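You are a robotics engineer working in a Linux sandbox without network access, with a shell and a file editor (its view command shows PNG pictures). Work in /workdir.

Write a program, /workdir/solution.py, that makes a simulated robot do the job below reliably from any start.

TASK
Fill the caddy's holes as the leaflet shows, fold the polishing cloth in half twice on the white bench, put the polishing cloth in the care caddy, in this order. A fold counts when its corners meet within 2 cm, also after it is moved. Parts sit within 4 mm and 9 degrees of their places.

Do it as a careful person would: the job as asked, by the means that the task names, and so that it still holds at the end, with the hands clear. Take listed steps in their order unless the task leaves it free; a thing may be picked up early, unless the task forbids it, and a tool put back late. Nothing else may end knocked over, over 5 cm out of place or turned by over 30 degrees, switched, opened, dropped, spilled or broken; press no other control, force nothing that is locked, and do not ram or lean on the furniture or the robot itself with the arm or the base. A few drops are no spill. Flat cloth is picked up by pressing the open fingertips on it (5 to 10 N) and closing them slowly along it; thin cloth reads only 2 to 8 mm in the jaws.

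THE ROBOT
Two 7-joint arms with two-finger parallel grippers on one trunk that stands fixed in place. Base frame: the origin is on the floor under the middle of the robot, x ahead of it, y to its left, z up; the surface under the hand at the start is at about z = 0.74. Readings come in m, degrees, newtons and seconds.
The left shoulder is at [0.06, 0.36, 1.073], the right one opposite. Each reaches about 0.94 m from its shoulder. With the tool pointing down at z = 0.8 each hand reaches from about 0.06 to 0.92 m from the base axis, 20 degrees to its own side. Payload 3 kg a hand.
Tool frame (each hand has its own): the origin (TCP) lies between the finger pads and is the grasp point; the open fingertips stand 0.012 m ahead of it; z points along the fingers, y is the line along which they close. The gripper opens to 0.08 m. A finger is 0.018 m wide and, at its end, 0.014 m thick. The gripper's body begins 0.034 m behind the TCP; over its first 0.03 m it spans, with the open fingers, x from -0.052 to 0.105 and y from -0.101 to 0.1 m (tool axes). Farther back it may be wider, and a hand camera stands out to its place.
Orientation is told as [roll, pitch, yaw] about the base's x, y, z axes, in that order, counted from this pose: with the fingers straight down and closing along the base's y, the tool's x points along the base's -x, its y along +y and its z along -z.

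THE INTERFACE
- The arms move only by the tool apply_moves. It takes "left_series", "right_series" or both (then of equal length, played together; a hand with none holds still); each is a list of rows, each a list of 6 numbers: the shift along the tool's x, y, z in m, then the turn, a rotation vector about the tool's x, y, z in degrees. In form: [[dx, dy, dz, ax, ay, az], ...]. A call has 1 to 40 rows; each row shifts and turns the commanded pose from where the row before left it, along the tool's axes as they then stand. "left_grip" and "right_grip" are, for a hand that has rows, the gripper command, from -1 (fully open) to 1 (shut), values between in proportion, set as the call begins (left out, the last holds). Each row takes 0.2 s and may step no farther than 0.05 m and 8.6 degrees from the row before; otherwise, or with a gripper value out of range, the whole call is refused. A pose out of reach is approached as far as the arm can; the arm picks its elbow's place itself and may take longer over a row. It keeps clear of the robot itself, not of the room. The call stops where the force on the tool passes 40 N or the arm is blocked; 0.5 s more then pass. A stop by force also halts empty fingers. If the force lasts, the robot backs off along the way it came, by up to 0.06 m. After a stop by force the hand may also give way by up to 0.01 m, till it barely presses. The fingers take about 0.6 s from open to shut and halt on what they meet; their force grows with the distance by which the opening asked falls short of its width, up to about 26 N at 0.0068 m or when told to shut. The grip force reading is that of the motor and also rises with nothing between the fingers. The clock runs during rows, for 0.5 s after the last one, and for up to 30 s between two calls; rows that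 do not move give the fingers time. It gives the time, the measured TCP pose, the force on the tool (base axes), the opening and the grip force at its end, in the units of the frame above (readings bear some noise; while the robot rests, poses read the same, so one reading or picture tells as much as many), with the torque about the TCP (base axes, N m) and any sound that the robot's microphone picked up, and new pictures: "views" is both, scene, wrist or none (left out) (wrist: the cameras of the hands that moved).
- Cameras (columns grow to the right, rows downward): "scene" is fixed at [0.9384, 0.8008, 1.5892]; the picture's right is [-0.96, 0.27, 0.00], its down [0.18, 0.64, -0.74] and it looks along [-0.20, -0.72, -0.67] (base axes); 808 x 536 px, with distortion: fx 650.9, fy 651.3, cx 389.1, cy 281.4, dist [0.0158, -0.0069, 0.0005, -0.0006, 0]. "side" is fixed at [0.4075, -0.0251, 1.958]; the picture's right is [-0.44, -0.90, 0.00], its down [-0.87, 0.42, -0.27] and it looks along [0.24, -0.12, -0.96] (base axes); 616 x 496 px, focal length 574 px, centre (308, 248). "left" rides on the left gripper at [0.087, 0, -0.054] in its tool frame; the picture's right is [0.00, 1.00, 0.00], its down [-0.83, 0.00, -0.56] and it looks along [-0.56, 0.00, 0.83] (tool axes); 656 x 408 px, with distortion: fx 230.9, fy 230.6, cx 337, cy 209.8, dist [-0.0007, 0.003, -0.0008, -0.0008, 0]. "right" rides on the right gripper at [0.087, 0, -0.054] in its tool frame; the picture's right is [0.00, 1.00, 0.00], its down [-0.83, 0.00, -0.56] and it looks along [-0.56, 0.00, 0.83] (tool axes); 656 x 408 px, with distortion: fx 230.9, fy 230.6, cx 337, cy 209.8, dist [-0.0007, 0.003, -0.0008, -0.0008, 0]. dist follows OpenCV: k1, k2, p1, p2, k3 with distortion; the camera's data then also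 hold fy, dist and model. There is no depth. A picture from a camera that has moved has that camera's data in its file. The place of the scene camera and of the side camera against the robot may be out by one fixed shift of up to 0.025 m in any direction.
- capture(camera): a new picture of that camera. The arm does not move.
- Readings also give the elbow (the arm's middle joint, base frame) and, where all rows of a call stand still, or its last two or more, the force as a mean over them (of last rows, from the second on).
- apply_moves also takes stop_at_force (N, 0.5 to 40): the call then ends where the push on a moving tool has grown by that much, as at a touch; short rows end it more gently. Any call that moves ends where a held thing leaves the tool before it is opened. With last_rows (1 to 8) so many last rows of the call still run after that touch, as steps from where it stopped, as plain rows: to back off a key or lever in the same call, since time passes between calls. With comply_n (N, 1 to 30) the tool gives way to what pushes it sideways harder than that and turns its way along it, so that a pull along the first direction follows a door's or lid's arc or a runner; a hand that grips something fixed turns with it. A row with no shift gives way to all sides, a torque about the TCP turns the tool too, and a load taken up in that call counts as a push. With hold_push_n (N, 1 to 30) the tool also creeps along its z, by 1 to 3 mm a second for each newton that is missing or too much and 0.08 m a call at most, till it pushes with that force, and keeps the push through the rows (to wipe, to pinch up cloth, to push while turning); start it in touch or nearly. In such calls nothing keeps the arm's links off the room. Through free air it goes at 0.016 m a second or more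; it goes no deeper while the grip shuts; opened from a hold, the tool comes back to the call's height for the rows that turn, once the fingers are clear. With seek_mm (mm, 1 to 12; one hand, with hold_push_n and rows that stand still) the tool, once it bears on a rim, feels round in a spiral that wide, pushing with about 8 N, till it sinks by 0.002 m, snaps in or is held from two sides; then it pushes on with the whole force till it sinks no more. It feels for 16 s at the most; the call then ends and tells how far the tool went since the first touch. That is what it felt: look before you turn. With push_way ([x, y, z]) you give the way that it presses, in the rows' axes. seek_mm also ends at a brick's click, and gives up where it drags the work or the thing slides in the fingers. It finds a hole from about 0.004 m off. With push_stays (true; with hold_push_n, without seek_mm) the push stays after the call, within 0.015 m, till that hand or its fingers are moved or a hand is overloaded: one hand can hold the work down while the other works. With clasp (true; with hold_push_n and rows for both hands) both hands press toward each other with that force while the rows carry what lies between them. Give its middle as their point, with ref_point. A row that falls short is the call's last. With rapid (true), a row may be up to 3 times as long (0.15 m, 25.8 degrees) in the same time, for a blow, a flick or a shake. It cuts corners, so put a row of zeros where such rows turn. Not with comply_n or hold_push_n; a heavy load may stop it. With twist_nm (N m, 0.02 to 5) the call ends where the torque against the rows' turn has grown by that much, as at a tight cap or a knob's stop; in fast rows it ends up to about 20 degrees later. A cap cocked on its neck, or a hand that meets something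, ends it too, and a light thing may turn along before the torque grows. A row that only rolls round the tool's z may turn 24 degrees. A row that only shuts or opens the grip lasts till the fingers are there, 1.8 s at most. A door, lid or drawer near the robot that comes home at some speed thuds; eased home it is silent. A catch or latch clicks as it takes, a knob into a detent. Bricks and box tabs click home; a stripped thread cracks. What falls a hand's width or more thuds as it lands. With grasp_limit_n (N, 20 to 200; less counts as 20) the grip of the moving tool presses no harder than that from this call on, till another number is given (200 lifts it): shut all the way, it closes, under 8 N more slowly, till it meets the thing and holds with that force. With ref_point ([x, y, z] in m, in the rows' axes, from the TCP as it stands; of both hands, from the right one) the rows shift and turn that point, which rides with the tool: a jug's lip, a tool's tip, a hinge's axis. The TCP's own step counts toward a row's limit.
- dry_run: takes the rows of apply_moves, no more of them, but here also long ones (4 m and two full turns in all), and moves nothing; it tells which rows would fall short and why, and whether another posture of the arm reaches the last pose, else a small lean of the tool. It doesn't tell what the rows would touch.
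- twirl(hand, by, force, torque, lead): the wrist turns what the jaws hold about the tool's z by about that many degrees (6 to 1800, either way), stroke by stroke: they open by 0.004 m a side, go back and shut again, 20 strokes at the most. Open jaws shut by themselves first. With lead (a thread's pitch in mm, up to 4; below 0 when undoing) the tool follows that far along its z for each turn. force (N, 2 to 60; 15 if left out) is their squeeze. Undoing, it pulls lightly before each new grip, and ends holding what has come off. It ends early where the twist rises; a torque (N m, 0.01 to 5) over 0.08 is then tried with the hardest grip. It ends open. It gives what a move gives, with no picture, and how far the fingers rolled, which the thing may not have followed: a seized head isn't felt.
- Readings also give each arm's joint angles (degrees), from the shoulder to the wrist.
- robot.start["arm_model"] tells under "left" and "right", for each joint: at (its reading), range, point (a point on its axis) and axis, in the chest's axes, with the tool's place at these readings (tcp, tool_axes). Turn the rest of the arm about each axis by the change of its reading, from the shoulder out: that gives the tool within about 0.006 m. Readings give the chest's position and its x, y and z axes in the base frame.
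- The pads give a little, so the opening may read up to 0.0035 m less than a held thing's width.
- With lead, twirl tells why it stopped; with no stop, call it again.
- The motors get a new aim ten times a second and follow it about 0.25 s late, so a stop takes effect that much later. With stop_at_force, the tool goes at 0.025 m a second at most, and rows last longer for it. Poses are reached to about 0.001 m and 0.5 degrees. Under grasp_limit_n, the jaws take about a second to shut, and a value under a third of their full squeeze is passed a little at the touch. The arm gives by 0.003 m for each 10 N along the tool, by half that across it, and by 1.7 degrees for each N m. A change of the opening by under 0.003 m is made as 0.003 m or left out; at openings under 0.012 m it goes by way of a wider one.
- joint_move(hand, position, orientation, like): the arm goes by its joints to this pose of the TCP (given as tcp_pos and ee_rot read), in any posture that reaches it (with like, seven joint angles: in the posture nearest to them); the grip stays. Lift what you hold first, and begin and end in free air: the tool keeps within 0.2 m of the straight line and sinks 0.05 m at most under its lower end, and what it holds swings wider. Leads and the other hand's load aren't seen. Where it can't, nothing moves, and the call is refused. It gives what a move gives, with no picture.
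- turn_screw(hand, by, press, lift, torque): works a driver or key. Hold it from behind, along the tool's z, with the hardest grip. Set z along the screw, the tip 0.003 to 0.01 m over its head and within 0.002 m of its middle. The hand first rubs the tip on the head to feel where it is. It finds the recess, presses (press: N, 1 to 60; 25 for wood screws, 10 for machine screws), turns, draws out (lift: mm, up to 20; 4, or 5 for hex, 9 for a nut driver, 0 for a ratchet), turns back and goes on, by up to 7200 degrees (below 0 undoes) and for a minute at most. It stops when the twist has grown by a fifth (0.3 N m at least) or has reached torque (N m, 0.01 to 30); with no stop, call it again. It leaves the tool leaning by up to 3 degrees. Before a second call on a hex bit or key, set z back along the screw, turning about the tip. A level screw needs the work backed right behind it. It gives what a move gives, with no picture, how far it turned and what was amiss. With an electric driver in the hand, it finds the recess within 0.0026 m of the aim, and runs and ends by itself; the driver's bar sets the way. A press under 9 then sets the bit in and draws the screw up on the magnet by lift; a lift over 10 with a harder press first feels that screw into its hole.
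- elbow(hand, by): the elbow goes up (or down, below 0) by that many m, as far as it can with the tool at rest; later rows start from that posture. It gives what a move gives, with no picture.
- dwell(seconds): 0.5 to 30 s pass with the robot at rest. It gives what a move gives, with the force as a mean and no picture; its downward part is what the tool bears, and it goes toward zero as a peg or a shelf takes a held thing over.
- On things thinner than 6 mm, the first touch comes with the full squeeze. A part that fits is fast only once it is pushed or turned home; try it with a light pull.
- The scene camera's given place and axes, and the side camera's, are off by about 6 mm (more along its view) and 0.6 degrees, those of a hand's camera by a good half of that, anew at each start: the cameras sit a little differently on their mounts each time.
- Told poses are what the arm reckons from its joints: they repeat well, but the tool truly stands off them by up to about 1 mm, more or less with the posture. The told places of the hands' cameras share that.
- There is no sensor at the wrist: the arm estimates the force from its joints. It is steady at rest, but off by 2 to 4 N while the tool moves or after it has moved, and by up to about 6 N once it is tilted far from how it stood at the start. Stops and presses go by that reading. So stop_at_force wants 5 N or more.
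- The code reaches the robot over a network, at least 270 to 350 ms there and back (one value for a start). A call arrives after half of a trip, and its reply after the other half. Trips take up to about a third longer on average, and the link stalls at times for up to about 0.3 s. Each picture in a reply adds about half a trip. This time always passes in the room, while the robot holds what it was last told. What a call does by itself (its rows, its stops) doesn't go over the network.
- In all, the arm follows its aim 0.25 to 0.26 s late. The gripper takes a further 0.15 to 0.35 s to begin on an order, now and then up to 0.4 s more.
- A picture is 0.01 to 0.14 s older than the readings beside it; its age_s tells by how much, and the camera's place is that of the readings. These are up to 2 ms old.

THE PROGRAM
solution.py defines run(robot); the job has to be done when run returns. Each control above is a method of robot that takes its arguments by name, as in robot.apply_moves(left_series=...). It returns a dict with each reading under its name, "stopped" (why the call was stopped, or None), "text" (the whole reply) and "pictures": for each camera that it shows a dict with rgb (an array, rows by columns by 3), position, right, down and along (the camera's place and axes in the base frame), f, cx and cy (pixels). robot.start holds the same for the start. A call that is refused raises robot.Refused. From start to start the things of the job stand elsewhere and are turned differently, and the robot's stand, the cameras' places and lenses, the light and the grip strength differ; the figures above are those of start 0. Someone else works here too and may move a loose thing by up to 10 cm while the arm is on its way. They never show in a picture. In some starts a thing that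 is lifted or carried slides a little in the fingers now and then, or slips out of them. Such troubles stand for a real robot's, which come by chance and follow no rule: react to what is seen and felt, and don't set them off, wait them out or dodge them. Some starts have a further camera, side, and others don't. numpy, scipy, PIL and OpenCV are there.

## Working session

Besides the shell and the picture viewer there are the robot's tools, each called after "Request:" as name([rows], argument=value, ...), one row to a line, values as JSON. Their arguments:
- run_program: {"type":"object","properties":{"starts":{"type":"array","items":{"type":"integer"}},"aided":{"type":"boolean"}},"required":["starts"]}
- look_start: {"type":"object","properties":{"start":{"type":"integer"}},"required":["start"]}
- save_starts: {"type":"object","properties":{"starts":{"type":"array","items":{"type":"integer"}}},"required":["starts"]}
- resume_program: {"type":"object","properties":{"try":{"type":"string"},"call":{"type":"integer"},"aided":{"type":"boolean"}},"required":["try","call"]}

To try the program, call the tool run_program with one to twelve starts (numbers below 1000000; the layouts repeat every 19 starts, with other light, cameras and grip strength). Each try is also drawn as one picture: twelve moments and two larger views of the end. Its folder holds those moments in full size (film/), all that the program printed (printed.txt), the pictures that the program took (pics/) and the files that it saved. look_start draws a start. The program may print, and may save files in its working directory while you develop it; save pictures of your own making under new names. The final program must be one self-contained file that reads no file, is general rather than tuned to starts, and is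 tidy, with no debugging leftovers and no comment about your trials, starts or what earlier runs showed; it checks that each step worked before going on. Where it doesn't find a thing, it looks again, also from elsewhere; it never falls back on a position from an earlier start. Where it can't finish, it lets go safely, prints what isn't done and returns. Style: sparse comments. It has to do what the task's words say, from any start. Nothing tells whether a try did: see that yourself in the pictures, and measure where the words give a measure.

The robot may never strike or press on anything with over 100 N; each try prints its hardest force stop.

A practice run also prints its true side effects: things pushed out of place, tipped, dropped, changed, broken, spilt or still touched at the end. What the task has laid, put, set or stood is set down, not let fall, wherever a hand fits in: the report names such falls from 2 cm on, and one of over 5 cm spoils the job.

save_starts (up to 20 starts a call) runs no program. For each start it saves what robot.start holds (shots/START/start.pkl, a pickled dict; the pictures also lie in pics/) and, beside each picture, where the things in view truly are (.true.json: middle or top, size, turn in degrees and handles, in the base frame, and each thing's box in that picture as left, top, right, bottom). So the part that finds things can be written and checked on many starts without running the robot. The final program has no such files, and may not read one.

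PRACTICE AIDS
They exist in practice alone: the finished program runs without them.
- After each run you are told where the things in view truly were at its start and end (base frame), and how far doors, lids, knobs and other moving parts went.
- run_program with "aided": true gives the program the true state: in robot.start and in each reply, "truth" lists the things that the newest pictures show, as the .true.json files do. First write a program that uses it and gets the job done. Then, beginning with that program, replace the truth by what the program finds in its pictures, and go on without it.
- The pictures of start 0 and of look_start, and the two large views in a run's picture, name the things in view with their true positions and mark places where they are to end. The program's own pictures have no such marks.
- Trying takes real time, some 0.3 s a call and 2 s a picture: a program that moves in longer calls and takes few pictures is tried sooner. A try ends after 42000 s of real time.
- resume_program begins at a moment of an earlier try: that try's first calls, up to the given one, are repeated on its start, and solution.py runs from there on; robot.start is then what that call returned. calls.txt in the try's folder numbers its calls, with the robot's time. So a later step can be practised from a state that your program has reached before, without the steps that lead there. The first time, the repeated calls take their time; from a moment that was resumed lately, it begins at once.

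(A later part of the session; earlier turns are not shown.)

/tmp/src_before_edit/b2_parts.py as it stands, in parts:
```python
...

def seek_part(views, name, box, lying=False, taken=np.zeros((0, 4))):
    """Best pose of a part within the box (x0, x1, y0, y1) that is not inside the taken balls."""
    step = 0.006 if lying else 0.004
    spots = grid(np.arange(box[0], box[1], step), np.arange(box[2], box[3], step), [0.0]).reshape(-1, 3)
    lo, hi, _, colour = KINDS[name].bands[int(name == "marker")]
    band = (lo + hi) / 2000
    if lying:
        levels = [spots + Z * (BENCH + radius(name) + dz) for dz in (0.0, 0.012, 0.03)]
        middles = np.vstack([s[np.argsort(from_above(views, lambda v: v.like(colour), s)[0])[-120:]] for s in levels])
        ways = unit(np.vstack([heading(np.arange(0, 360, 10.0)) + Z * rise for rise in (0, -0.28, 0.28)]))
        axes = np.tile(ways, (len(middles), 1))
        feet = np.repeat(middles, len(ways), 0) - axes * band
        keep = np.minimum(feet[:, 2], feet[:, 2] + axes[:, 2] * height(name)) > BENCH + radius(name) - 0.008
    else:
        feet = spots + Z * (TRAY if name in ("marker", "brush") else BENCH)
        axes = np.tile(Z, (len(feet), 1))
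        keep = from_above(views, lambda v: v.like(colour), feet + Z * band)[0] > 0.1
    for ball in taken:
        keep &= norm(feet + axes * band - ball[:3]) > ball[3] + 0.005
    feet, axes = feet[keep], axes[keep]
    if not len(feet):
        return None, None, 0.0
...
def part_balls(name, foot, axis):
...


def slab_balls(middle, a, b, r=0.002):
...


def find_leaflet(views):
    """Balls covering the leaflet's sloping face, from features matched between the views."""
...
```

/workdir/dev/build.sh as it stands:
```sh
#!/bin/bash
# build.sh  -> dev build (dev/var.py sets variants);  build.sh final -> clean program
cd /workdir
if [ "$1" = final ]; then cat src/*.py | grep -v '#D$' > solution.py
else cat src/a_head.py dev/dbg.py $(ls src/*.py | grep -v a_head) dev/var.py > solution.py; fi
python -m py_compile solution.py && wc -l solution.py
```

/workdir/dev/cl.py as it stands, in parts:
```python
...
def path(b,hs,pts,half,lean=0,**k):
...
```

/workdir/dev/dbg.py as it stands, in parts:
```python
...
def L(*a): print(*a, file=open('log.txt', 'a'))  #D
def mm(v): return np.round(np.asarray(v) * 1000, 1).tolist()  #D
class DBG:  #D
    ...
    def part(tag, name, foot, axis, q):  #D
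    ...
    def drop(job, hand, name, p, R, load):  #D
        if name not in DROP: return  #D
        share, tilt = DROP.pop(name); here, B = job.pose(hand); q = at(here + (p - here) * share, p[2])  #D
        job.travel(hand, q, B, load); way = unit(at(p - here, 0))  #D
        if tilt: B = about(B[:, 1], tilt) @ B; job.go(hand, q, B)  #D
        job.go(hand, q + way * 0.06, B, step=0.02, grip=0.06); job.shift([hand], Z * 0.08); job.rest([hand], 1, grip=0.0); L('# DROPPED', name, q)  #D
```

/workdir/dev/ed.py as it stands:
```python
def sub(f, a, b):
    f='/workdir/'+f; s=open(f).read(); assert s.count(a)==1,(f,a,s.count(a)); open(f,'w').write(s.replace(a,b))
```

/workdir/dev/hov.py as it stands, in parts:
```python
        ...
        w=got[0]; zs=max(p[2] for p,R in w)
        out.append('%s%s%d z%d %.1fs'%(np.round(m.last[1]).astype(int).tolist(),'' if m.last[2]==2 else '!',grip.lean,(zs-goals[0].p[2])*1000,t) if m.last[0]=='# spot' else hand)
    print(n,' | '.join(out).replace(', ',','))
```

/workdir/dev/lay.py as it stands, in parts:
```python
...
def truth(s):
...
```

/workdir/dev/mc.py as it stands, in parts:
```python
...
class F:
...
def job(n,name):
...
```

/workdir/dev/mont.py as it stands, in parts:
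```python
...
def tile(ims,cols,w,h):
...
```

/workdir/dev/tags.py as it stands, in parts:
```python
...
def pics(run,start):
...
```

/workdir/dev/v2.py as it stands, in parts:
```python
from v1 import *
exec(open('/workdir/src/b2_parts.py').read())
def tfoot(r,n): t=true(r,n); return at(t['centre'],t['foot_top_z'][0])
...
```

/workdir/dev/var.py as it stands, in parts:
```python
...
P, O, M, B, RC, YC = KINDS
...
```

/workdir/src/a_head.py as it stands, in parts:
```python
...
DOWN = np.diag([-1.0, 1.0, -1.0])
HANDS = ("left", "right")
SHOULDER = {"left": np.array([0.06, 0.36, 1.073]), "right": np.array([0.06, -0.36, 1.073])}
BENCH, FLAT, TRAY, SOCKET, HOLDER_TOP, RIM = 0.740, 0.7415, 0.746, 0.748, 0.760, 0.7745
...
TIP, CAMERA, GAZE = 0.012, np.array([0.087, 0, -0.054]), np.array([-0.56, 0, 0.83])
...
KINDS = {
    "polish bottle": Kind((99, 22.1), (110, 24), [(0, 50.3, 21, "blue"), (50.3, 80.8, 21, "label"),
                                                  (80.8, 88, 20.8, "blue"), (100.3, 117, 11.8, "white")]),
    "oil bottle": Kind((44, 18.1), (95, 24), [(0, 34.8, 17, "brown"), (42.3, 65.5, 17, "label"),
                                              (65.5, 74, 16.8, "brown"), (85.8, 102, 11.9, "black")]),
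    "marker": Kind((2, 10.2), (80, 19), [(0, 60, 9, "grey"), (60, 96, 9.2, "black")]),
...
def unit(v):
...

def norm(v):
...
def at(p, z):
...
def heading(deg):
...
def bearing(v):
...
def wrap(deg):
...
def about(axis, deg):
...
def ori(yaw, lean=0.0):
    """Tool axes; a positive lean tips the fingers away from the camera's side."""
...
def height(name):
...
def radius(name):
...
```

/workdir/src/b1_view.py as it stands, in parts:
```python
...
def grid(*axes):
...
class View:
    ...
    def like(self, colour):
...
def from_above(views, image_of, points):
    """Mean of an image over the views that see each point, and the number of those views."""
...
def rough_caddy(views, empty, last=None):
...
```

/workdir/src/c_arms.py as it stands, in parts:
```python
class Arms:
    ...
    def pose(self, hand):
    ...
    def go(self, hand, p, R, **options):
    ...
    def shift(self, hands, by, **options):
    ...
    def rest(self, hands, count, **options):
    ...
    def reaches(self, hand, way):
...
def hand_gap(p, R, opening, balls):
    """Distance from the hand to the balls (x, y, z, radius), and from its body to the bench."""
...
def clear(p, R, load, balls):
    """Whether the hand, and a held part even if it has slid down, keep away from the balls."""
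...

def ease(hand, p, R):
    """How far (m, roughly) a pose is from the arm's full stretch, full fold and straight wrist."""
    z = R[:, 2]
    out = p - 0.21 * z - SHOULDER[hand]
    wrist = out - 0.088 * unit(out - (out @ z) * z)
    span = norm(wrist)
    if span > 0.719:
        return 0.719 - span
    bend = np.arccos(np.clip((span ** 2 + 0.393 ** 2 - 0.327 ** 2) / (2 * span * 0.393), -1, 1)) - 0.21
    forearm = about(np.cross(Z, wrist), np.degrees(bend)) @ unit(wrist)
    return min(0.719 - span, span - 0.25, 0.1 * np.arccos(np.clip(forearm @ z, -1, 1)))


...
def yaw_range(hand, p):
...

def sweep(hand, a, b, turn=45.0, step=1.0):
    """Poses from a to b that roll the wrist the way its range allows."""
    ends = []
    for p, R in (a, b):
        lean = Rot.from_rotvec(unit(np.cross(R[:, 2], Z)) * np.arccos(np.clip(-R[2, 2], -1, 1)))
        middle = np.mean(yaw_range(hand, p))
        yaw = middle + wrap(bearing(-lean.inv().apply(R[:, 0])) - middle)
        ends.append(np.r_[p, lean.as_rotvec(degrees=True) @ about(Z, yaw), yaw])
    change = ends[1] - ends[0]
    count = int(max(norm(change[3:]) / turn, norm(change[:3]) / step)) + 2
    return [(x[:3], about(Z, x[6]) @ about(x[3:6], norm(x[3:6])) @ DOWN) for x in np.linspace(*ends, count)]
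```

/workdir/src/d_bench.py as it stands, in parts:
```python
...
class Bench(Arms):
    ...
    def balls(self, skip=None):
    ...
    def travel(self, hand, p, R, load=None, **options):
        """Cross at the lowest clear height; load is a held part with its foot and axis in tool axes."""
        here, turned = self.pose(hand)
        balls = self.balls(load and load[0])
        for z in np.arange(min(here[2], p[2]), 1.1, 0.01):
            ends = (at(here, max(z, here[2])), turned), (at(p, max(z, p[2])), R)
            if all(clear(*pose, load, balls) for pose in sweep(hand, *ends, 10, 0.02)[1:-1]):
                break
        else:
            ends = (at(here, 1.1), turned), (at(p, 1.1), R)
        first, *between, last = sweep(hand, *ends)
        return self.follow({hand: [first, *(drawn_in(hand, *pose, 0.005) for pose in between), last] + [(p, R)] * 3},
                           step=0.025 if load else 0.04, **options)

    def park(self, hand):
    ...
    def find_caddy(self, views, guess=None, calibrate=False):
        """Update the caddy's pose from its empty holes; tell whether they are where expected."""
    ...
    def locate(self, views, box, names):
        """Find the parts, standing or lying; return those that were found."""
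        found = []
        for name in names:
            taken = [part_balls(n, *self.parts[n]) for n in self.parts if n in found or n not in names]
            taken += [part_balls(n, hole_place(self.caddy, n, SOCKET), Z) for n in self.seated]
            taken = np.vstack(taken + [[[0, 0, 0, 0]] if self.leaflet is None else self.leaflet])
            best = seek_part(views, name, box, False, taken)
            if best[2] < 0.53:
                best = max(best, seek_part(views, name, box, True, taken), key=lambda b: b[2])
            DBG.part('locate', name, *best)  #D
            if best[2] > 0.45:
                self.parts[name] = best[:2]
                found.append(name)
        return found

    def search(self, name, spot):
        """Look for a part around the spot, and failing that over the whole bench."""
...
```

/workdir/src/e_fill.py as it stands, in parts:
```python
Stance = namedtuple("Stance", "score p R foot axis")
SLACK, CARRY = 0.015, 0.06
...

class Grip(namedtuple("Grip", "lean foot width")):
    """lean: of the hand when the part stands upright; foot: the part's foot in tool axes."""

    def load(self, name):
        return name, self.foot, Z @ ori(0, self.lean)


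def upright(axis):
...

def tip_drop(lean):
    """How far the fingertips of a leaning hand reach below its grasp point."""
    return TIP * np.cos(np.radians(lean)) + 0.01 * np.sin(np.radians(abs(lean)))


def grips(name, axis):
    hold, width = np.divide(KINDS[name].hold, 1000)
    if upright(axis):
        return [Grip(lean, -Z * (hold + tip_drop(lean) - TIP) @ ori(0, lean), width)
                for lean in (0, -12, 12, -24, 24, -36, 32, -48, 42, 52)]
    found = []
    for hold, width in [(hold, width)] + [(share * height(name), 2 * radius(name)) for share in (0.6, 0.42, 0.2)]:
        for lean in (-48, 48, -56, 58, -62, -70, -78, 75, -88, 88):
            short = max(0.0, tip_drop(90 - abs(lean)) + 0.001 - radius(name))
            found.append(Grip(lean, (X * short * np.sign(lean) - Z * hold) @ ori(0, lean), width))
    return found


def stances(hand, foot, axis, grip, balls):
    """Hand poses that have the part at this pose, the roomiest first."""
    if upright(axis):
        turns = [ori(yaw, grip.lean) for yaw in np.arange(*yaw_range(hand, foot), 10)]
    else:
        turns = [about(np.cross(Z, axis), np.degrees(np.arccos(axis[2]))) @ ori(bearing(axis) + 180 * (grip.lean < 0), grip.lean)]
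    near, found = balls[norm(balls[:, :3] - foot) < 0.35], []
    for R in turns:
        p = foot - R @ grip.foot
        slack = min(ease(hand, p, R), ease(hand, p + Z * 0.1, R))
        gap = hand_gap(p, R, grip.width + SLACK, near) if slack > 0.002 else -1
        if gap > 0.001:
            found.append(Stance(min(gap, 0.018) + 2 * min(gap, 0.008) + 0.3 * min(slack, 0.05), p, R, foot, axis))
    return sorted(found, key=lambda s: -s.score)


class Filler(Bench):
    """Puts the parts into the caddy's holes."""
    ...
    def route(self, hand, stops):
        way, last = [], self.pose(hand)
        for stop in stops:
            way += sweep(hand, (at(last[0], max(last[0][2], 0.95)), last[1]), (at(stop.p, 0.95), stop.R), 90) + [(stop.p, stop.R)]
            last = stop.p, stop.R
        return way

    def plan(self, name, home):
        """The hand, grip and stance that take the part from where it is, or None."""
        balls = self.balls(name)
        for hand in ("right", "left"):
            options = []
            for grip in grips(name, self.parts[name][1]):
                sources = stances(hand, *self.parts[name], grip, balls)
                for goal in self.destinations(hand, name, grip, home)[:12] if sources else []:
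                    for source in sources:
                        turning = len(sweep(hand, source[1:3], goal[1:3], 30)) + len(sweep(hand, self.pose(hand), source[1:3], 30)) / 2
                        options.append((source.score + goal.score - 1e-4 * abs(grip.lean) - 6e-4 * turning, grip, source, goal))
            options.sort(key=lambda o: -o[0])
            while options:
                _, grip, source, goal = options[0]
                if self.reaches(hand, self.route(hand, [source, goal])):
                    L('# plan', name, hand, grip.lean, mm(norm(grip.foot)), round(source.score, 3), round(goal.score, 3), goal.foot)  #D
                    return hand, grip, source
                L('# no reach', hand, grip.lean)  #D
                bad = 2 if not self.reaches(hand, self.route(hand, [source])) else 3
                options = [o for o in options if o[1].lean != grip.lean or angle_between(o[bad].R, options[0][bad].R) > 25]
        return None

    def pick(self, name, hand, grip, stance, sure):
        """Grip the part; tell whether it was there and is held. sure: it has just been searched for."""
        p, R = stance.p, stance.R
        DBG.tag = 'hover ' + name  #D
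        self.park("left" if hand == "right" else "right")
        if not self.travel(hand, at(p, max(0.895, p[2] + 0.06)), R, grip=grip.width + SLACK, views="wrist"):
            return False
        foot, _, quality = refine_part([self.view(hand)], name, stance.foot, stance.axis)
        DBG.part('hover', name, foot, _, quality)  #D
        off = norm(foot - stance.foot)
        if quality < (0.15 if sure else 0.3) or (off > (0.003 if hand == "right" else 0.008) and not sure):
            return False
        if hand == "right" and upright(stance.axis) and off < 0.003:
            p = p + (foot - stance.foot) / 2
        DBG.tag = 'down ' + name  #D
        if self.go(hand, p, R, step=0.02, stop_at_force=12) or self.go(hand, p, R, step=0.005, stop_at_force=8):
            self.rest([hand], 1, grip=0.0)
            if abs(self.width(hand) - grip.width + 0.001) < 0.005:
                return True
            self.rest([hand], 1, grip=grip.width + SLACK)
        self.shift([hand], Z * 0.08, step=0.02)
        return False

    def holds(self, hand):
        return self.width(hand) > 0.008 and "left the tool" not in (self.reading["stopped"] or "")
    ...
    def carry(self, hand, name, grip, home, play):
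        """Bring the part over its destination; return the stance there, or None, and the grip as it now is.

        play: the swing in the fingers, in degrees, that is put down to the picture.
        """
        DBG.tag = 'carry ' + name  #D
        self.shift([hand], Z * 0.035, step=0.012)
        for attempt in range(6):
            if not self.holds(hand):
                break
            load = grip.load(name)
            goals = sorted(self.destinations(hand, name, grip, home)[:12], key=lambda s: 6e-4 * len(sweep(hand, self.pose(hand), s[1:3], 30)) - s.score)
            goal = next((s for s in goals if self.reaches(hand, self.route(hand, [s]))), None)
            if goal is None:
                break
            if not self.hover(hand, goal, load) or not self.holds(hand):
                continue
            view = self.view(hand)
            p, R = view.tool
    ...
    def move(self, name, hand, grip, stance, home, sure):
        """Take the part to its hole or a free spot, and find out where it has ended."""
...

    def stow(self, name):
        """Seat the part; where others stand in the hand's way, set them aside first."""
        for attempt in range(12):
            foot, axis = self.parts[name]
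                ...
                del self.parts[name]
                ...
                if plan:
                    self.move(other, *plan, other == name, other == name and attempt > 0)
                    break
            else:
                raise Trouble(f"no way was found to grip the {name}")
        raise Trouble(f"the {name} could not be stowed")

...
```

```bash
cd /workdir; ls runs/028_start966/film; grep -h "plan oil" runs/02[3-8]_start*/log.txt | cut -c1-45 | sort | uniq -c | sort -rn | head -20
```

```text
00_0s.png
01_23s.png
02_53s.png
03_72s.png
04_98s.png
05_126s.png
06_160s.png
07_196s.png
08_234s.png
09_278s.png
10_340s.png
11_383s.png
     18 # plan oil bottle right 12 96.8 0.049 0.049 [
      7 # plan oil bottle right 12 95.0 0.049 0.049 [
      7 # plan oil bottle right -12 96.8 0.049 0.049 
      4 # plan oil bottle right 32 98.5 0.049 0.049 [
      3 # plan oil bottle right -12 0.049 0.049 [ 0.7
      2 # plan oil bottle right 32 95.0 0.049 0.049 [
      2 # plan oil bottle right -12 95.0 0.049 0.049 
      1 # plan oil bottle right 52 98.3 0.034 0.042 [
      1 # plan oil bottle right 24 0.048 0.049 [ 0.72
      1 # plan oil bottle right 24 0.04 0.049 [ 0.773
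      1 # plan oil bottle right 12 96.8 0.049 0.048 [
      1 # plan oil bottle right 12 96.8 0.045 0.049 [
      1 # plan oil bottle right 12 0.049 0.049 [ 0.64
      1 # plan oil bottle right 12 0.049 0.049 [ 0.60
      1 # plan oil bottle right 12 0.049 0.049 [ 0.48
      1 # plan oil bottle right -78 95.0 0.049 0.049 
      1 # plan oil bottle right -70 95.0 0.044 0.049 
      1 # plan oil bottle right -48 98.5 0.037 0.049 
      1 # plan oil bottle right -48 95.0 0.037 0.049 
      1 # plan oil bottle right -48 95.0 0.036 0.049 
```

```bash
cd /workdir; cp -r src src_028; cat > /tmp/e1.py <<'E'
from ed import sub
sub('src/c_arms.py','''def sweep(hand, a, b, turn=45.0, step=1.0):
    """Poses from a to b that roll the wrist the way its range allows."""''','''def sweep(hand, a, b, turn=45.0, step=1.0, bow=0.0):
    """Poses from a to b, bowed out to the left, that roll the wrist the way its range allows."""''')
sub('src/c_arms.py','''    return [(x[:3], about(Z, x[6]) @ about(x[3:6], norm(x[3:6])) @ DOWN) for x in np.linspace(*ends, count)]''','''    aside = np.outer(np.sin(np.linspace(0, np.pi, count)), np.cross(Z, unit(at(change, 0)))) * bow
    return [(x[:3] + out, about(Z, x[6]) @ about(x[3:6], norm(x[3:6])) @ DOWN)
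            for x, out in zip(np.linspace(*ends, count), aside)]''')
sub('src/d_bench.py','''        for z in np.arange(min(here[2], p[2]), 1.1, 0.01):
            ends = (at(here, max(z, here[2])), turned), (at(p, max(z, p[2])), R)
            if all(clear(*pose, load, balls) for pose in sweep(hand, *ends, 10, 0.02)[1:-1]):
                break
        else:
            ends = (at(here, 1.1), turned), (at(p, 1.1), R)
        first, *between, last = sweep(hand, *ends)
''','''        routes = grid(np.arange(min(here[2], p[2]), 1.1, 0.01), np.arange(-5, 6) * 0.02 if load else [0]).reshape(-1, 2)
        inner = np.minimum(here, p) - [0.005, 0.02, 0.005]
        for z, bow in [*routes[np.argsort(abs(routes) @ [1, 0.3])], (1.1, 0)]:
            ends = (at(here, max(z, here[2])), turned), (at(p, max(z, p[2])), R)
            way = sweep(hand, *ends, 10, 0.02, bow)[1:-1]
            if bow and any(ease(hand, *pose) < 0.005 or (pose[0] < np.minimum(inner, [self.edge + 0.1, 1, 1])).any() for pose in way):
                continue
            if all(clear(*pose, load, balls) for pose in way):
                break
        first, *between, last = sweep(hand, *ends, 45, 0.045 if bow else 1, bow)
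''')
E
PYTHONPATH=dev python /tmp/e1.py; dev/build.sh; sed -i "s/out.append('%s%s%d z%d %.1fs'%(np.round(m.last\[1\]).astype(int).tolist(),/out.append('%s%s%d z%d %.1fs'%('',/" dev/hov.py; python dev/hov.py
```

```text
1465 solution.py
0 24 z59 0.1s | 32 z59 0.1s | -12 z123 0.2s | -12 z62 0.1s | 32 z87 0.2s | 0 z59 0.0s
1 0 z59 0.0s | 12 z60 0.1s | 12 z63 0.0s | -12 z62 0.0s | 32 z67 0.1s | 0 z59 0.1s
2 0 z59 0.0s | -12 z60 0.0s | 12 z63 0.0s | -12 z62 0.0s | -36 z60 0.1s | 0 z59 0.1s
3 0 z59 0.0s | 12 z59 0.1s | 12 z63 0.0s | -12 z62 0.0s | 32 z59 0.1s | 24 z60 0.1s
4 12 z60 0.1s | 12 z60 0.1s | 12 z59 0.0s | -12 z62 0.0s | -36 z60 0.1s | 0 z59 0.1s
5 0 z59 0.1s | 12 z60 0.1s | 12 z63 0.0s | -12 z62 0.0s | 32 z59 0.1s | 0 z59 0.1s
6 0 z59 0.1s | 12 z59 0.1s | 12 z63 0.1s | 12 z62 0.0s | 32 z59 0.1s | 0 z59 0.0s
7 24 z59 0.1s | 12 z60 0.1s | 12 z63 0.0s | -12 z62 0.0s | 32 z59 0.0s | 0 z59 0.1s
8 32 z60 0.1s | 12 z60 0.1s | 12 z63 0.0s | 12 z62 0.0s | -36 z60 0.1s | 0 z59 0.1s
9 12 z60 0.1s | -12 z60 0.1s | -12 z59 0.1s | -12 z60 0.1s | -36 z60 0.1s | 0 z137 0.5s
10 0 z59 0.0s | -12 z60 0.1s | 12 z63 0.0s | -12 z62 0.0s | -36 z59 0.2s | 0 z59 0.1s
11 0 z59 0.1s | 12 z60 0.1s | -12 z63 0.1s | -12 z62 0.0s | -36 z59 0.0s | -24 z60 0.1s
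12 0 z59 0.1s | -12 z59 0.1s | 12 z63 0.0s | -12 z62 0.0s | -36 z59 0.1s | 12 z60 0.1s
13 12 z60 0.0s | 32 z59 0.1s | 12 z63 0.0s | -12 z62 0.0s | -36 z60 0.1s | 0 z59 0.1s
14 12 z60 0.0s | -12 z59 0.1s | 12 z63 0.0s | 12 z62 0.1s | 32 z67 0.2s | 0 z59 0.1s
15 0 z59 0.0s | 12 z60 0.2s | 12 z63 0.0s | -12 z62 0.1s | -36 z60 0.1s | 0 z59 0.1s
16 32 z60 0.2s | -48 z59 0.1s | 12 z59 0.0s | 12 z60 0.0s | 32 z59 0.0s | 24 z60 0.1s
17 0 z59 0.1s | 12 z59 0.1s | 12 z63 0.1s | 12 z60 0.0s | 32 z59 0.0s | 0 z59 0.1s
18 -36 z60 0.1s | 12 z60 0.0s | 12 z63 0.0s | 12 z62 0.0s | 32 z59 0.0s | 0 z59 0.0s
```

```bash
cd /workdir; cat > /tmp/e2.py <<'E'
from ed import sub
sub('src/c_arms.py','''def ease(hand, p, R):
    """How far (m, roughly) a pose is from the arm's full stretch, full fold and straight wrist."""
    z = R[:, 2]
    out = p - 0.21 * z - SHOULDER[hand]
    wrist = out - 0.088 * unit(out - (out @ z) * z)
    span = norm(wrist)
''','''def wrist_place(hand, p, R):
    z = R[:, 2]
    out = p - 0.21 * z - SHOULDER[hand]
    return p - 0.21 * z - 0.088 * unit(out - (out @ z) * z)


def ease(hand, p, R):
    """How far (m, roughly) a pose is from the arm's full stretch, full fold and straight wrist."""
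    wrist = wrist_place(hand, p, R) - SHOULDER[hand]
    span = norm(wrist)
''')
sub('src/c_arms.py','np.clip(forearm @ z, -1, 1)','np.clip(forearm @ R[:, 2], -1, 1)')
sub('src/e_fill.py','''class Grip(namedtuple("Grip", "lean foot width")):
    """lean: of the hand when the part stands upright; foot: the part's foot in tool axes."""
''','''class Grip(namedtuple("Grip", "lean foot width roll")):
    """lean: of the hand when the part stands; foot: the part's, in tool axes; roll: of the hand round a lying part."""
''')
sub('src/e_fill.py','''def tip_drop(lean):''','''def standing(axis):
    return axis[2] > 0.8


def tip_drop(lean):''')
sub('src/e_fill.py','''    if upright(axis):
        return [Grip(lean, -Z * (hold + tip_drop(lean) - TIP) @ ori(0, lean), width)
                for lean in (0, -12, 12, -24, 24, -36, 32, -48, 42, 52)]
    found = []
    for hold, width in [(hold, width)] + [(share * height(name), 2 * radius(name)) for share in (0.6, 0.42, 0.2)]:
        for lean in (-48, 48, -56, 58, -62, -70, -78, 75, -88, 88):
            short = max(0.0, tip_drop(90 - abs(lean)) + 0.001 - radius(name))
            found.append(Grip(lean, (X * short * np.sign(lean) - Z * hold) @ ori(0, lean), width))
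    return found
''','''    if standing(axis):
        return [Grip(lean, -Z * (hold + tip_drop(lean) - TIP) @ ori(0, lean), width, 0)
                for lean in (0, -12, 12, -24, 24, -36, 32, -48, 42, 52)]
    found = []
    for hold, width in [(hold, width)] + [(share * height(name), 2 * radius(name)) for share in (0.6, 0.42, 0.2)]:
        for lean, roll in grid([-48, 48, -56, 58, -62, -70, -78, 75, -88, 88], [0, -9, 9, -17, 17]).reshape(-1, 2):
            depth = radius(name) - 0.001 - ((width + SLACK) / 2 + 0.014) * np.sin(np.radians(abs(roll)))
            if depth > (0.004 if abs(lean) >= 70 else 0.0055):
                short = max(0.0, tip_drop(90 - abs(lean)) - depth)
                found.append(Grip(lean, (X * short * np.sign(lean) - Z * hold) @ ori(0, lean), width, roll))
    return found
''')
sub('src/e_fill.py','''    if upright(axis):
        turns = [ori(yaw, grip.lean) for yaw in np.arange(*yaw_range(hand, foot), 10)]
    else:
        turns = [about(np.cross(Z, axis), np.degrees(np.arccos(axis[2]))) @ ori(bearing(axis) + 180 * (grip.lean < 0), grip.lean)]
    near, found = balls[norm(balls[:, :3] - foot) < 0.35], []
    for R in turns:
        p = foot - R @ grip.foot
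''','''    tilt = about(np.cross(Z, axis), np.degrees(np.arccos(axis[2])))
    near, found = balls[norm(balls[:, :3] - foot) < 0.35], []
    for yaw in np.arange(*yaw_range(hand, foot), 10) if standing(axis) else [bearing(axis) + 180 * (grip.lean < 0) + grip.roll]:
        R = tilt @ ori(yaw, grip.lean)
        p = foot - R @ grip.foot
''')
sub('src/e_fill.py','''            found.append(Stance(min(gap, 0.018) + 2 * min(gap, 0.008) + 0.3 * min(slack, 0.05), p, R, foot, axis))
''','''            crowding = 0.13 - norm(near[:, :3] - wrist_place(hand, p, R)).min(initial=0.13)
            found.append(Stance(min(gap, 0.018) + 2 * min(gap, 0.008) + 0.3 * (min(slack, 0.05) - crowding), p, R, foot, axis))
''')
sub('src/e_fill.py','''                        options.append((source.score + goal.score - 1e-4 * abs(grip.lean) - 6e-4 * turning, grip, source, goal))''',
'''                        cost = 1e-4 * abs(grip.lean) + 4e-4 * abs(grip.roll) + 6e-4 * turning
                        options.append((source.score + goal.score - cost, grip, source, goal))''')
sub('src/e_fill.py',"L('# plan', name, hand, grip.lean, ","L('# plan', name, hand, grip.lean, 'roll', grip.roll, ")
sub('src/e_fill.py','''        p, R = stance.p, stance.R
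''','''        p, R, up = stance.p, stance.R, stance.axis if standing(stance.axis) else Z
''')
sub('src/e_fill.py','at(p, max(0.895, p[2] + 0.06)), R, grip','p + up * max(0.895 - p[2], 0.06), R, grip')
sub('src/e_fill.py','''            if abs(self.width(hand) - grip.width + 0.001) < 0.005:
                return True
            self.rest([hand], 1, grip=grip.width + SLACK)
        self.shift([hand], Z * 0.08, step=0.02)
''','''            if abs(self.width(hand) - grip.width + 0.001) < 0.005:
                DBG.tag = 'carry ' + name  #D
                self.shift([hand], up * 0.035, step=0.012)
                return True
            self.rest([hand], 1, grip=grip.width + SLACK)
        self.shift([hand], up * 0.08, step=0.02)
''')
sub('src/e_fill.py','''        DBG.tag = 'carry ' + name  #D
        self.shift([hand], Z * 0.035, step=0.012)
        for attempt in range(6):''','''        DBG.tag = 'carry ' + name  #D
        for attempt in range(6):''')
sub('src/b2_parts.py','''def seek_part(views, name, box, lying=False, taken=np.zeros((0, 4))):
    """Best pose of a part within the box (x0, x1, y0, y1) that is not inside the taken balls."""
    step = 0.006 if lying else 0.004
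''','''def seek_part(views, name, box, askew, taken):
    """Best pose of a part, upright or else askew, within the box (x0, x1, y0, y1) and not inside the taken balls."""
    step = 0.006 if askew else 0.004
''')
sub('src/b2_parts.py','''    if lying:
        levels = [spots + Z * (BENCH + radius(name) + dz) for dz in (0.0, 0.012, 0.03)]
        middles = np.vstack([s[np.argsort(from_above(views, lambda v: v.like(colour), s)[0])[-120:]] for s in levels])
        ways = unit(np.vstack([heading(np.arange(0, 360, 10.0)) + Z * rise for rise in (0, -0.28, 0.28)]))
        axes = np.tile(ways, (len(middles), 1))
        feet = np.repeat(middles, len(ways), 0) - axes * band
        keep = np.minimum(feet[:, 2], feet[:, 2] + axes[:, 2] * height(name)) > BENCH + radius(name) - 0.008
''','''    if askew:
        lying = [(radius(name) + dz, (0, -0.28, 0.28), 10) for dz in (0, 0.012, 0.03)]
        feet = axes = np.zeros((0, 3))
        for level, rises, turn in lying + [(band + dz, (2.5, 5), 20) for dz in (0.004, 0.034)]:
            middles = spots + Z * (BENCH + level)
            middles = middles[np.argsort(from_above(views, lambda v: v.like(colour), middles)[0])[-120:]]
            ways = unit(np.vstack([heading(np.arange(0, 360, turn)) + Z * rise for rise in rises]))
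            feet = np.vstack([feet, (middles[:, None] - ways * band).reshape(-1, 3)])
            axes = np.vstack([axes, np.tile(ways, (len(middles), 1))])
        lowest = feet[:, 2] + np.minimum(axes[:, 2], 0) * height(name) - radius(name) * norm(axes[:, :2])
        keep = lowest > BENCH - 0.008
''')
sub('src/d_bench.py','''                best = max(best, seek_part(views, name, box, True, taken), key=lambda b: b[2])
''','''                askew = seek_part(views, name, box, True, taken)
                best = askew if askew[2] > best[2] + 0.04 else best
''')
E
PYTHONPATH=dev python /tmp/e2.py; dev/build.sh; cat > dev/relocate.py <<'E'
# relocate.py RUN START : re-run locate on every recorded triple of search views, against the truth
import sys,time; sys.path.insert(0,'/workdir/dev')
from mc import *; from tags import pics; import cv2
m.L=lambda *a:print('   ',*a)
def view(j,x):
    P=dict(x['pics']['right']); P['rgb']=cv2.imread(f"{x['dir']}/pics/{x['no']}_right.png")[...,::-1]; j.reading={**x,'pictures':{'right':P}}; return j.view('right')
for arg in sys.argv[1:]:
    run,s,*names=arg.split(':'); r=pics(run,s); j=m.Filler(F(int(s))); V=[view(j,x) for x in r[:6]]; j.find_caddy(V,m.rough_caddy(V,m.KINDS),True); j.leaflet=m.find_leaflet(V)
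    i=0; done=0
    while i<len(r)-2 and done<3:
        if all(x['tag'].startswith('search') and 'right' in x['pics'] for x in r[i:i+3]):
            m.DBG.T=r[i+2]['truth']; c=np.mean([x['right_tcp_pos'] for x in r[i:i+3]],0); V=[view(j,x) for x in r[i:i+3]]
            if np.ptp([x['right_tcp_pos'][1] for x in r[i:i+3]])<.15 and (not names or any(n in r[i]['tag'] for n in names)):
                print(arg,i,r[i]['tag']); t=time.time(); j.parts={}; done+=1
                j.locate(V,(c[0]-.2,c[0]+.2,c[1]-.2,c[1]+.2),[n for n in m.KINDS if (any(k in n for k in names) if names else n in r[i]['tag'])]); print('    %.1fs'%(time.time()-t))
            i+=3
        else: i+=1
E
python dev/relocate.py 028:954:marker:brush 028:966:marker:brush 028:957:marker 028:951:brush 028:962 028:952:oil
```

```text
1481 solution.py
028:954:marker:brush 15 search brush
    # locate marker ([-0.8, 4.7, 0.0], 17) 1.0 0.54
    # locate brush ([0.6, -0.3, -0.3], 16) 0.97 0.64
    2.9s
028:954:marker:brush 21 search brush
    # locate marker ([-0.2, 4.2, 0.0], 17) 1.0 0.54
    # locate brush ([-0.5, -0.2, -0.4], 16) 0.96 0.65
    3.0s
028:954:marker:brush 24 search brush
    # locate marker ([0.3, 0.4, -1.5], 17) 0.96 0.68
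    # locate brush ([0.7, -0.3, -0.6], 16) 0.97 0.64
    4.7s
028:966:marker:brush 29 search marker
    # locate marker ([0.9, -0.7, -0.4], 24) 0.92 0.7
    # locate brush ([-0.5, -0.8, -0.0], 22) 0.93 0.78
    5.6s
028:966:marker:brush 37 search brush
    # locate marker ([-60.0, 169.9, -45.4], 0) -0.15 0.36
    # locate brush ([0.9, -1.1, 0.9], 15) 0.97 0.7
    5.6s
028:966:marker:brush 46 search brush
    # locate marker ([0.2, 19.2, 28.5], 0) 0.94 0.47
    # locate brush ([1.0, -1.4, 0.8], 15) 0.97 0.69
    5.6s
028:957:marker 38 search marker
    # locate marker ([0.5, -0.5, -1.4], 0) 1.0 0.62
    2.4s
028:957:marker 47 search marker
    # locate marker ([0.0, -0.5, -0.1], 0) 1.0 0.66
    2.4s
028:951:brush 53 search brush
    # locate brush ([0.1, 0.6, 0.4], 90) 0.0 0.71
    2.4s
028:951:brush 56 search brush
    # locate brush ([1.1, 0.3, -2.0], 90) 0.0 0.66
    2.4s
028:962 14 search marker
    # locate marker ([-0.0, -0.4, 0.0], 0) 1.0 0.47
    2.5s
028:962 28 search yellow crayon
    # locate yellow crayon ([0.3, -0.2, 0.6], 90) 0.0 0.68
    2.5s
028:962 31 search yellow crayon
    # locate yellow crayon ([0.1, -0.6, 0.1], 90) 0.0 0.65
    2.5s
028:952:oil 11 search oil bottle
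    # locate oil bottle ([-0.5, 0.7, 0.0], 90) 0.0 0.39
    3.3s
028:952:oil 14 search oil bottle
    # locate oil bottle ([-0.6, -0.9, -0.3], 90) 0.0 0.75
    3.2s
028:952:oil 20 search oil bottle
    # locate oil bottle ([-0.4, -1.3, -0.1], 90) 0.0 0.75
    3.2s
```

```bash
cd /workdir; cat > /tmp/e3.py <<'E'
from ed import sub
sub('src/d_bench.py','if best[2] < 0.53:','if best[2] < 0.6:')
sub('src/e_fill.py','''    def stow(self, name):
        """Seat the part; where others stand in the hand's way, set them aside first."""
        for attempt in range(12):''','''    def rolls(self, name):
        """Sideways shifts of a lying part that meet nothing and end where it can be gripped."""
        foot, axis = self.parts[name]
        balls, own = self.balls(name), part_balls(name, foot, axis)
        balls = balls[balls[:, 2] < foot[2] + 0.035]
        for way in sorted(np.outer([-1, 1], unit(np.cross(Z, axis))), key=lambda w: w @ (foot - [0.6, -0.05, 0])):
            shifts = np.outer(np.arange(0, 0.12, 0.01), way)
            gaps = np.array([(norm((own[:, None, :3] + s - balls[:, :3])[..., :2]) - own[:, 3:] - balls[:, 3]).min() for s in shifts])
            free = np.minimum.accumulate((gaps > min(gaps[0], 0.003) - 0.003) & (own[:, 0].min() + shifts[:, 0] > self.edge + 0.02))
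            for shift in shifts[free][2::2]:
                self.parts[name] = foot + shift, axis
                plan = self.plan(name, True)
                self.parts[name] = foot, axis
                if plan:
                    yield shift
                    break

    def nudge(self, name):
        """Roll a lying part clear with the shut fingers, from behind or else from above; tell whether it was tried."""
        foot, axis = self.parts[name]
        r, middle = radius(name), foot + axis * 0.42 * height(name)
        for shift in self.rolls(name):
            way, options = unit(shift), []
            for back, rise in ((r + 0.013, -r / 2), (r + 0.024, -r / 2), (0.002, r + 0.004), (-0.004, r + 0.004)):
                stroke = way * min(2 * r, 0.028) if rise > 0 else shift + way * (back - r - 0.005)
                for turn, lean in grid([0, 180, -25, 25, 155, 205], np.arange(-45, 46, 15)).reshape(-1, 2):
                    R = ori(bearing(way) + turn, lean)
                    p = middle - way * back - at(R[:, 2], 0) * TIP + Z * (rise + tip_drop(lean))
                    gap = min(hand_gap(p, R, 0, self.balls()), hand_gap(p + stroke, R, 0, self.balls(name)))
                    cost = 0.1 * (rise > 0) + 2e-4 * (abs(lean) + abs(wrap(2 * turn))) - min(gap, 0.008)
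                    options += [(cost + 0.02 * (h == "left"), h, p, R, stroke, rise > 0) for h in HANDS
                                if gap > 0.0005 and min(ease(h, p + Z * z, R) for z in (0, 0.1)) > 0.002]
            for _, hand, p, R, stroke, above in sorted(options, key=lambda o: o[0])[:10]:
                if not self.reaches(hand, self.route(hand, [(p, R), (p + stroke, R)])):
                    continue
                DBG.tag = 'nudge ' + name; L('# nudge', name, hand, mm(shift), mm(stroke), above, np.round(R[:, 2], 2))  #D
                self.park("left" if hand == "right" else "right")
                if self.travel(hand, p + Z * 0.08, R, grip=0.0) and self.go(hand, p, R, step=0.01, stop_at_force=8):
                    if above:
                        self.rest([hand], 5, hold_push_n=5)
                    self.shift([hand], stroke, step=0.004, **({"hold_push_n": 5} if above else {"stop_at_force": 10}))
                self.shift([hand], Z * 0.08, step=0.02)
                self.rest([hand], 1, grip=0.08)
                self.search(name, middle + stroke)
                return True
        return False

    def stow(self, name):
        """Seat the part; where it lies awkwardly or others stand in the hand's way, make room first."""
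        for attempt in range(14):''')
sub('src/e_fill.py','''                    self.move(other, *plan, other == name, other == name and attempt > 0)
                    break
''','''                    self.move(other, *plan, other == name, other == name and attempt > 0)
                if plan or (other == name and not standing(axis) and self.nudge(name)):
                    break
''')
sub('src/e_fill.py','''        for stop in stops:
            way += sweep(hand, (at(last[0], max(last[0][2], 0.95)), last[1]), (at(stop.p, 0.95), stop.R), 90) + [(stop.p, stop.R)]
            last = stop.p, stop.R
''','''        for p, R in stops:
            way += sweep(hand, (at(last[0], max(last[0][2], 0.95)), last[1]), (at(p, 0.95), R), 90) + [(p, R)]
            last = p, R
''')
sub('src/e_fill.py','self.route(hand, [source, goal])','self.route(hand, [source[1:3], goal[1:3]])')
sub('src/e_fill.py','self.route(hand, [source])','self.route(hand, [source[1:3]])')
sub('src/e_fill.py','self.route(hand, [s])','self.route(hand, [s[1:3]])')
E
PYTHONPATH=dev python /tmp/e3.py; dev/build.sh; cat > dev/mc2.py <<'E'
# lying parts that have rolled until they meet something
import sys,time; sys.path.insert(0,'/workdir/dev')
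from mc import *
rng=np.random.default_rng(int(sys.argv[2])); C=collections.Counter(); logs=[]; m.L=lambda *a:logs.append(a); worst=0
for i in range(int(sys.argv[1])):
    name=list(m.KINDS)[i%6]; n=rng.integers(19); j=job(n,name); p0=j.parts[name][0]; T=truth(n)
    x=j.edge+.35+.185; j.leaflet=m.slab_balls(np.array([x-.085,j.caddy[1]+.25,m.BENCH])+np.array([.635,0,1])*.1325,np.array([.635,0,1])*.1325,m.Y*.23,.004); B=j.balls(name); low=B[B[:,2]<.78]
    def ok(c,ax):
        own=m.part_balls(name,c-ax*m.height(name)/2,ax); return c[0]>j.edge+.02 and (m.norm(own[:,None,:2]-low[:,:2])-own[:,3:]-low[:,3]).min()>0
    while True:
        u=rng.random(); c=p0+(m.at(j.caddy,0)-p0)*u+rng.normal(size=3)*.04; ax=m.heading(rng.uniform(0,360)); tray=abs(((c-m.at(j.caddy,0))@m.about(m.Z,j.caddy[2]))[:2]).max()<.13
        c=m.at(c,(m.TRAY if tray else m.BENCH)+m.radius(name))
        if ok(c,ax) and c[0]<x-.1: break
    d=np.cross(m.Z,ax)*.002*rng.choice([-1,1])
    for k in range(int(rng.exponential(25))):
        if ok(c+d,ax): c=c+d
        else:
            a2=[a for a in (m.about(m.Z,t)@ax for t in (3,-3)) if ok(c+d*.5,a)]
            if a2: ax=a2[0]; c=c+d*.5
    j.parts[name]=(c-ax*m.height(name)/2,ax); logs.clear(); t=time.time()
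    j.follow=j.play=j.search=j.park=lambda *a,**k:True
    if j.plan(name,True): g=logs[-1][-1]; r=('hole' if g[2]==m.SOCKET else 'stand' if g[2]==m.BENCH else 'relay')+('+roll' if logs[-1][5] else '')
    elif j.nudge(name): r='press' if [l for l in logs if l[0]=='# nudge'][0][5] else 'push'
    else:
        r='noroll' if not any(l[0]=='# plan' for l in logs) else 'nohand'
        for o in list(j.parts):
            if o!=name and m.norm((j.parts[o][0]-c)[:2])<.16: del j.parts[o]
        if j.plan(name,True) or j.nudge(name): r='aside'
        else: print(n,name,tray,r,c.round(3),round(m.bearing(ax)),((c-m.at(j.caddy,0))@m.about(m.Z,j.caddy[2]))[:2].round(3),round(m.wrap(m.bearing(ax)-j.caddy[2])))
    worst=max(worst,time.time()-t); C['tray' if tray else 'bench',r]+=1
print(sorted(C.items()),worst)
E
timeout 560 python dev/mc2.py 90 0 & timeout 560 python dev/mc2.py 90 1; wait
```

```text
1529 solution.py
5 brush False noroll [ 0.647 -0.112  0.747] -9 [0.029 0.165] -9
7 red crayon False noroll [ 0.501 -0.148  0.75 ] 65 [ 0.182 -0.206] -109
[(('bench', 'aside'), 3), (('bench', 'hole'), 1), (('bench', 'hole+roll'), 5), (('bench', 'noroll'), 2), (('bench', 'press'), 4), (('bench', 'push'), 1), (('bench', 'relay'), 4), (('bench', 'relay+roll'), 6), (('bench', 'stand+roll'), 3), (('tray', 'aside'), 1), (('tray', 'hole'), 12), (('tray', 'hole+roll'), 14), (('tray', 'press'), 12), (('tray', 'push'), 10), (('tray', 'relay'), 6), (('tray', 'relay+roll'), 2), (('tray', 'stand'), 2), (('tray', 'stand+roll'), 2)] 2.595766067504883
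1 brush True noroll [ 0.608 -0.233  0.753] 70 [0.026 0.064] 73
4 marker False noroll [ 0.597 -0.225  0.749] -9 [-0.033  0.193] -20
[(('bench', 'aside'), 2), (('bench', 'hole'), 6), (('bench', 'hole+roll'), 8), (('bench', 'noroll'), 1), (('bench', 'press'), 9), (('bench', 'push'), 1), (('bench', 'relay'), 2), (('bench', 'relay+roll'), 2), (('bench', 'stand+roll'), 1), (('tray', 'aside'), 1), (('tray', 'hole'), 21), (('tray', 'hole+roll'), 5), (('tray', 'noroll'), 1), (('tray', 'press'), 6), (('tray', 'push'), 8), (('tray', 'relay'), 9), (('tray', 'relay+roll'), 3), (('tray', 'stand'), 1), (('tray', 'stand+roll'), 3)] 2.1044540405273438
```

```bash
cd /workdir; PYTHONPATH=dev python - <<'E'
from ed import sub
sub('src/e_fill.py','4e-4 * abs(grip.roll)','8e-4 * abs(grip.roll)')
s=open('dev/dbg.py').read(); i=s.index("        share, tilt = DROP.pop(name)")
s=s[:i]+'''        share = DROP.pop(name); here, B = job.pose(hand); q = at(here + (p - here) * share, p[2]); rng = np.random.default_rng(int(q[0] * 1e5))  #D
        while not clear(q, B, load, job.balls(name)): q = q + Z * 0.01  #D
        job.travel(hand, q, B, load); B = about(heading(rng.uniform(0, 360)), 24) @ B; job.go(hand, q, B)  #D
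        job.rest([hand], 1, grip=0.06); job.shift([hand], Z * 0.08); job.rest([hand], 1, grip=0.0); L('# DROPPED', name, q)  #D
'''
open('dev/dbg.py','w').write(s)
E
cat > dev/var.py <<'E'


PARTS, CLOTH, DROP = True, False, {}
P, O, M, B, RC, YC = KINDS
VAR = [dict(DROP={P: 1, M: .6, RC: 1, YC: .3}), dict(DROP={O: 1, B: 1, RC: .3, YC: .8}), dict(DROP={O: .3, M: 1, B: .7, YC: 1}), dict(DROP={P: .3, M: .9, B: .4, RC: .7})]
_stow = Filler.stow
def stow(self, name):
    try: _stow(self, name)
    except Trouble as t: L('!! FAILED', t)
Filler.stow = stow
E
dev/build.sh; python dev/hov.py | head -3
```

```text
1533 solution.py
0 24 z59 0.1s | 32 z59 0.1s | -12 z123 0.2s | -12 z62 0.1s | 32 z87 0.2s | 0 z59 0.0s
1 0 z59 0.0s | 12 z60 0.1s | 12 z63 0.0s | -12 z62 0.0s | 32 z67 0.2s | 0 z59 0.1s
2 0 z59 0.0s | -12 z60 0.0s | 12 z63 0.0s | -12 z62 0.0s | -36 z60 0.1s | 0 z59 0.1s
```

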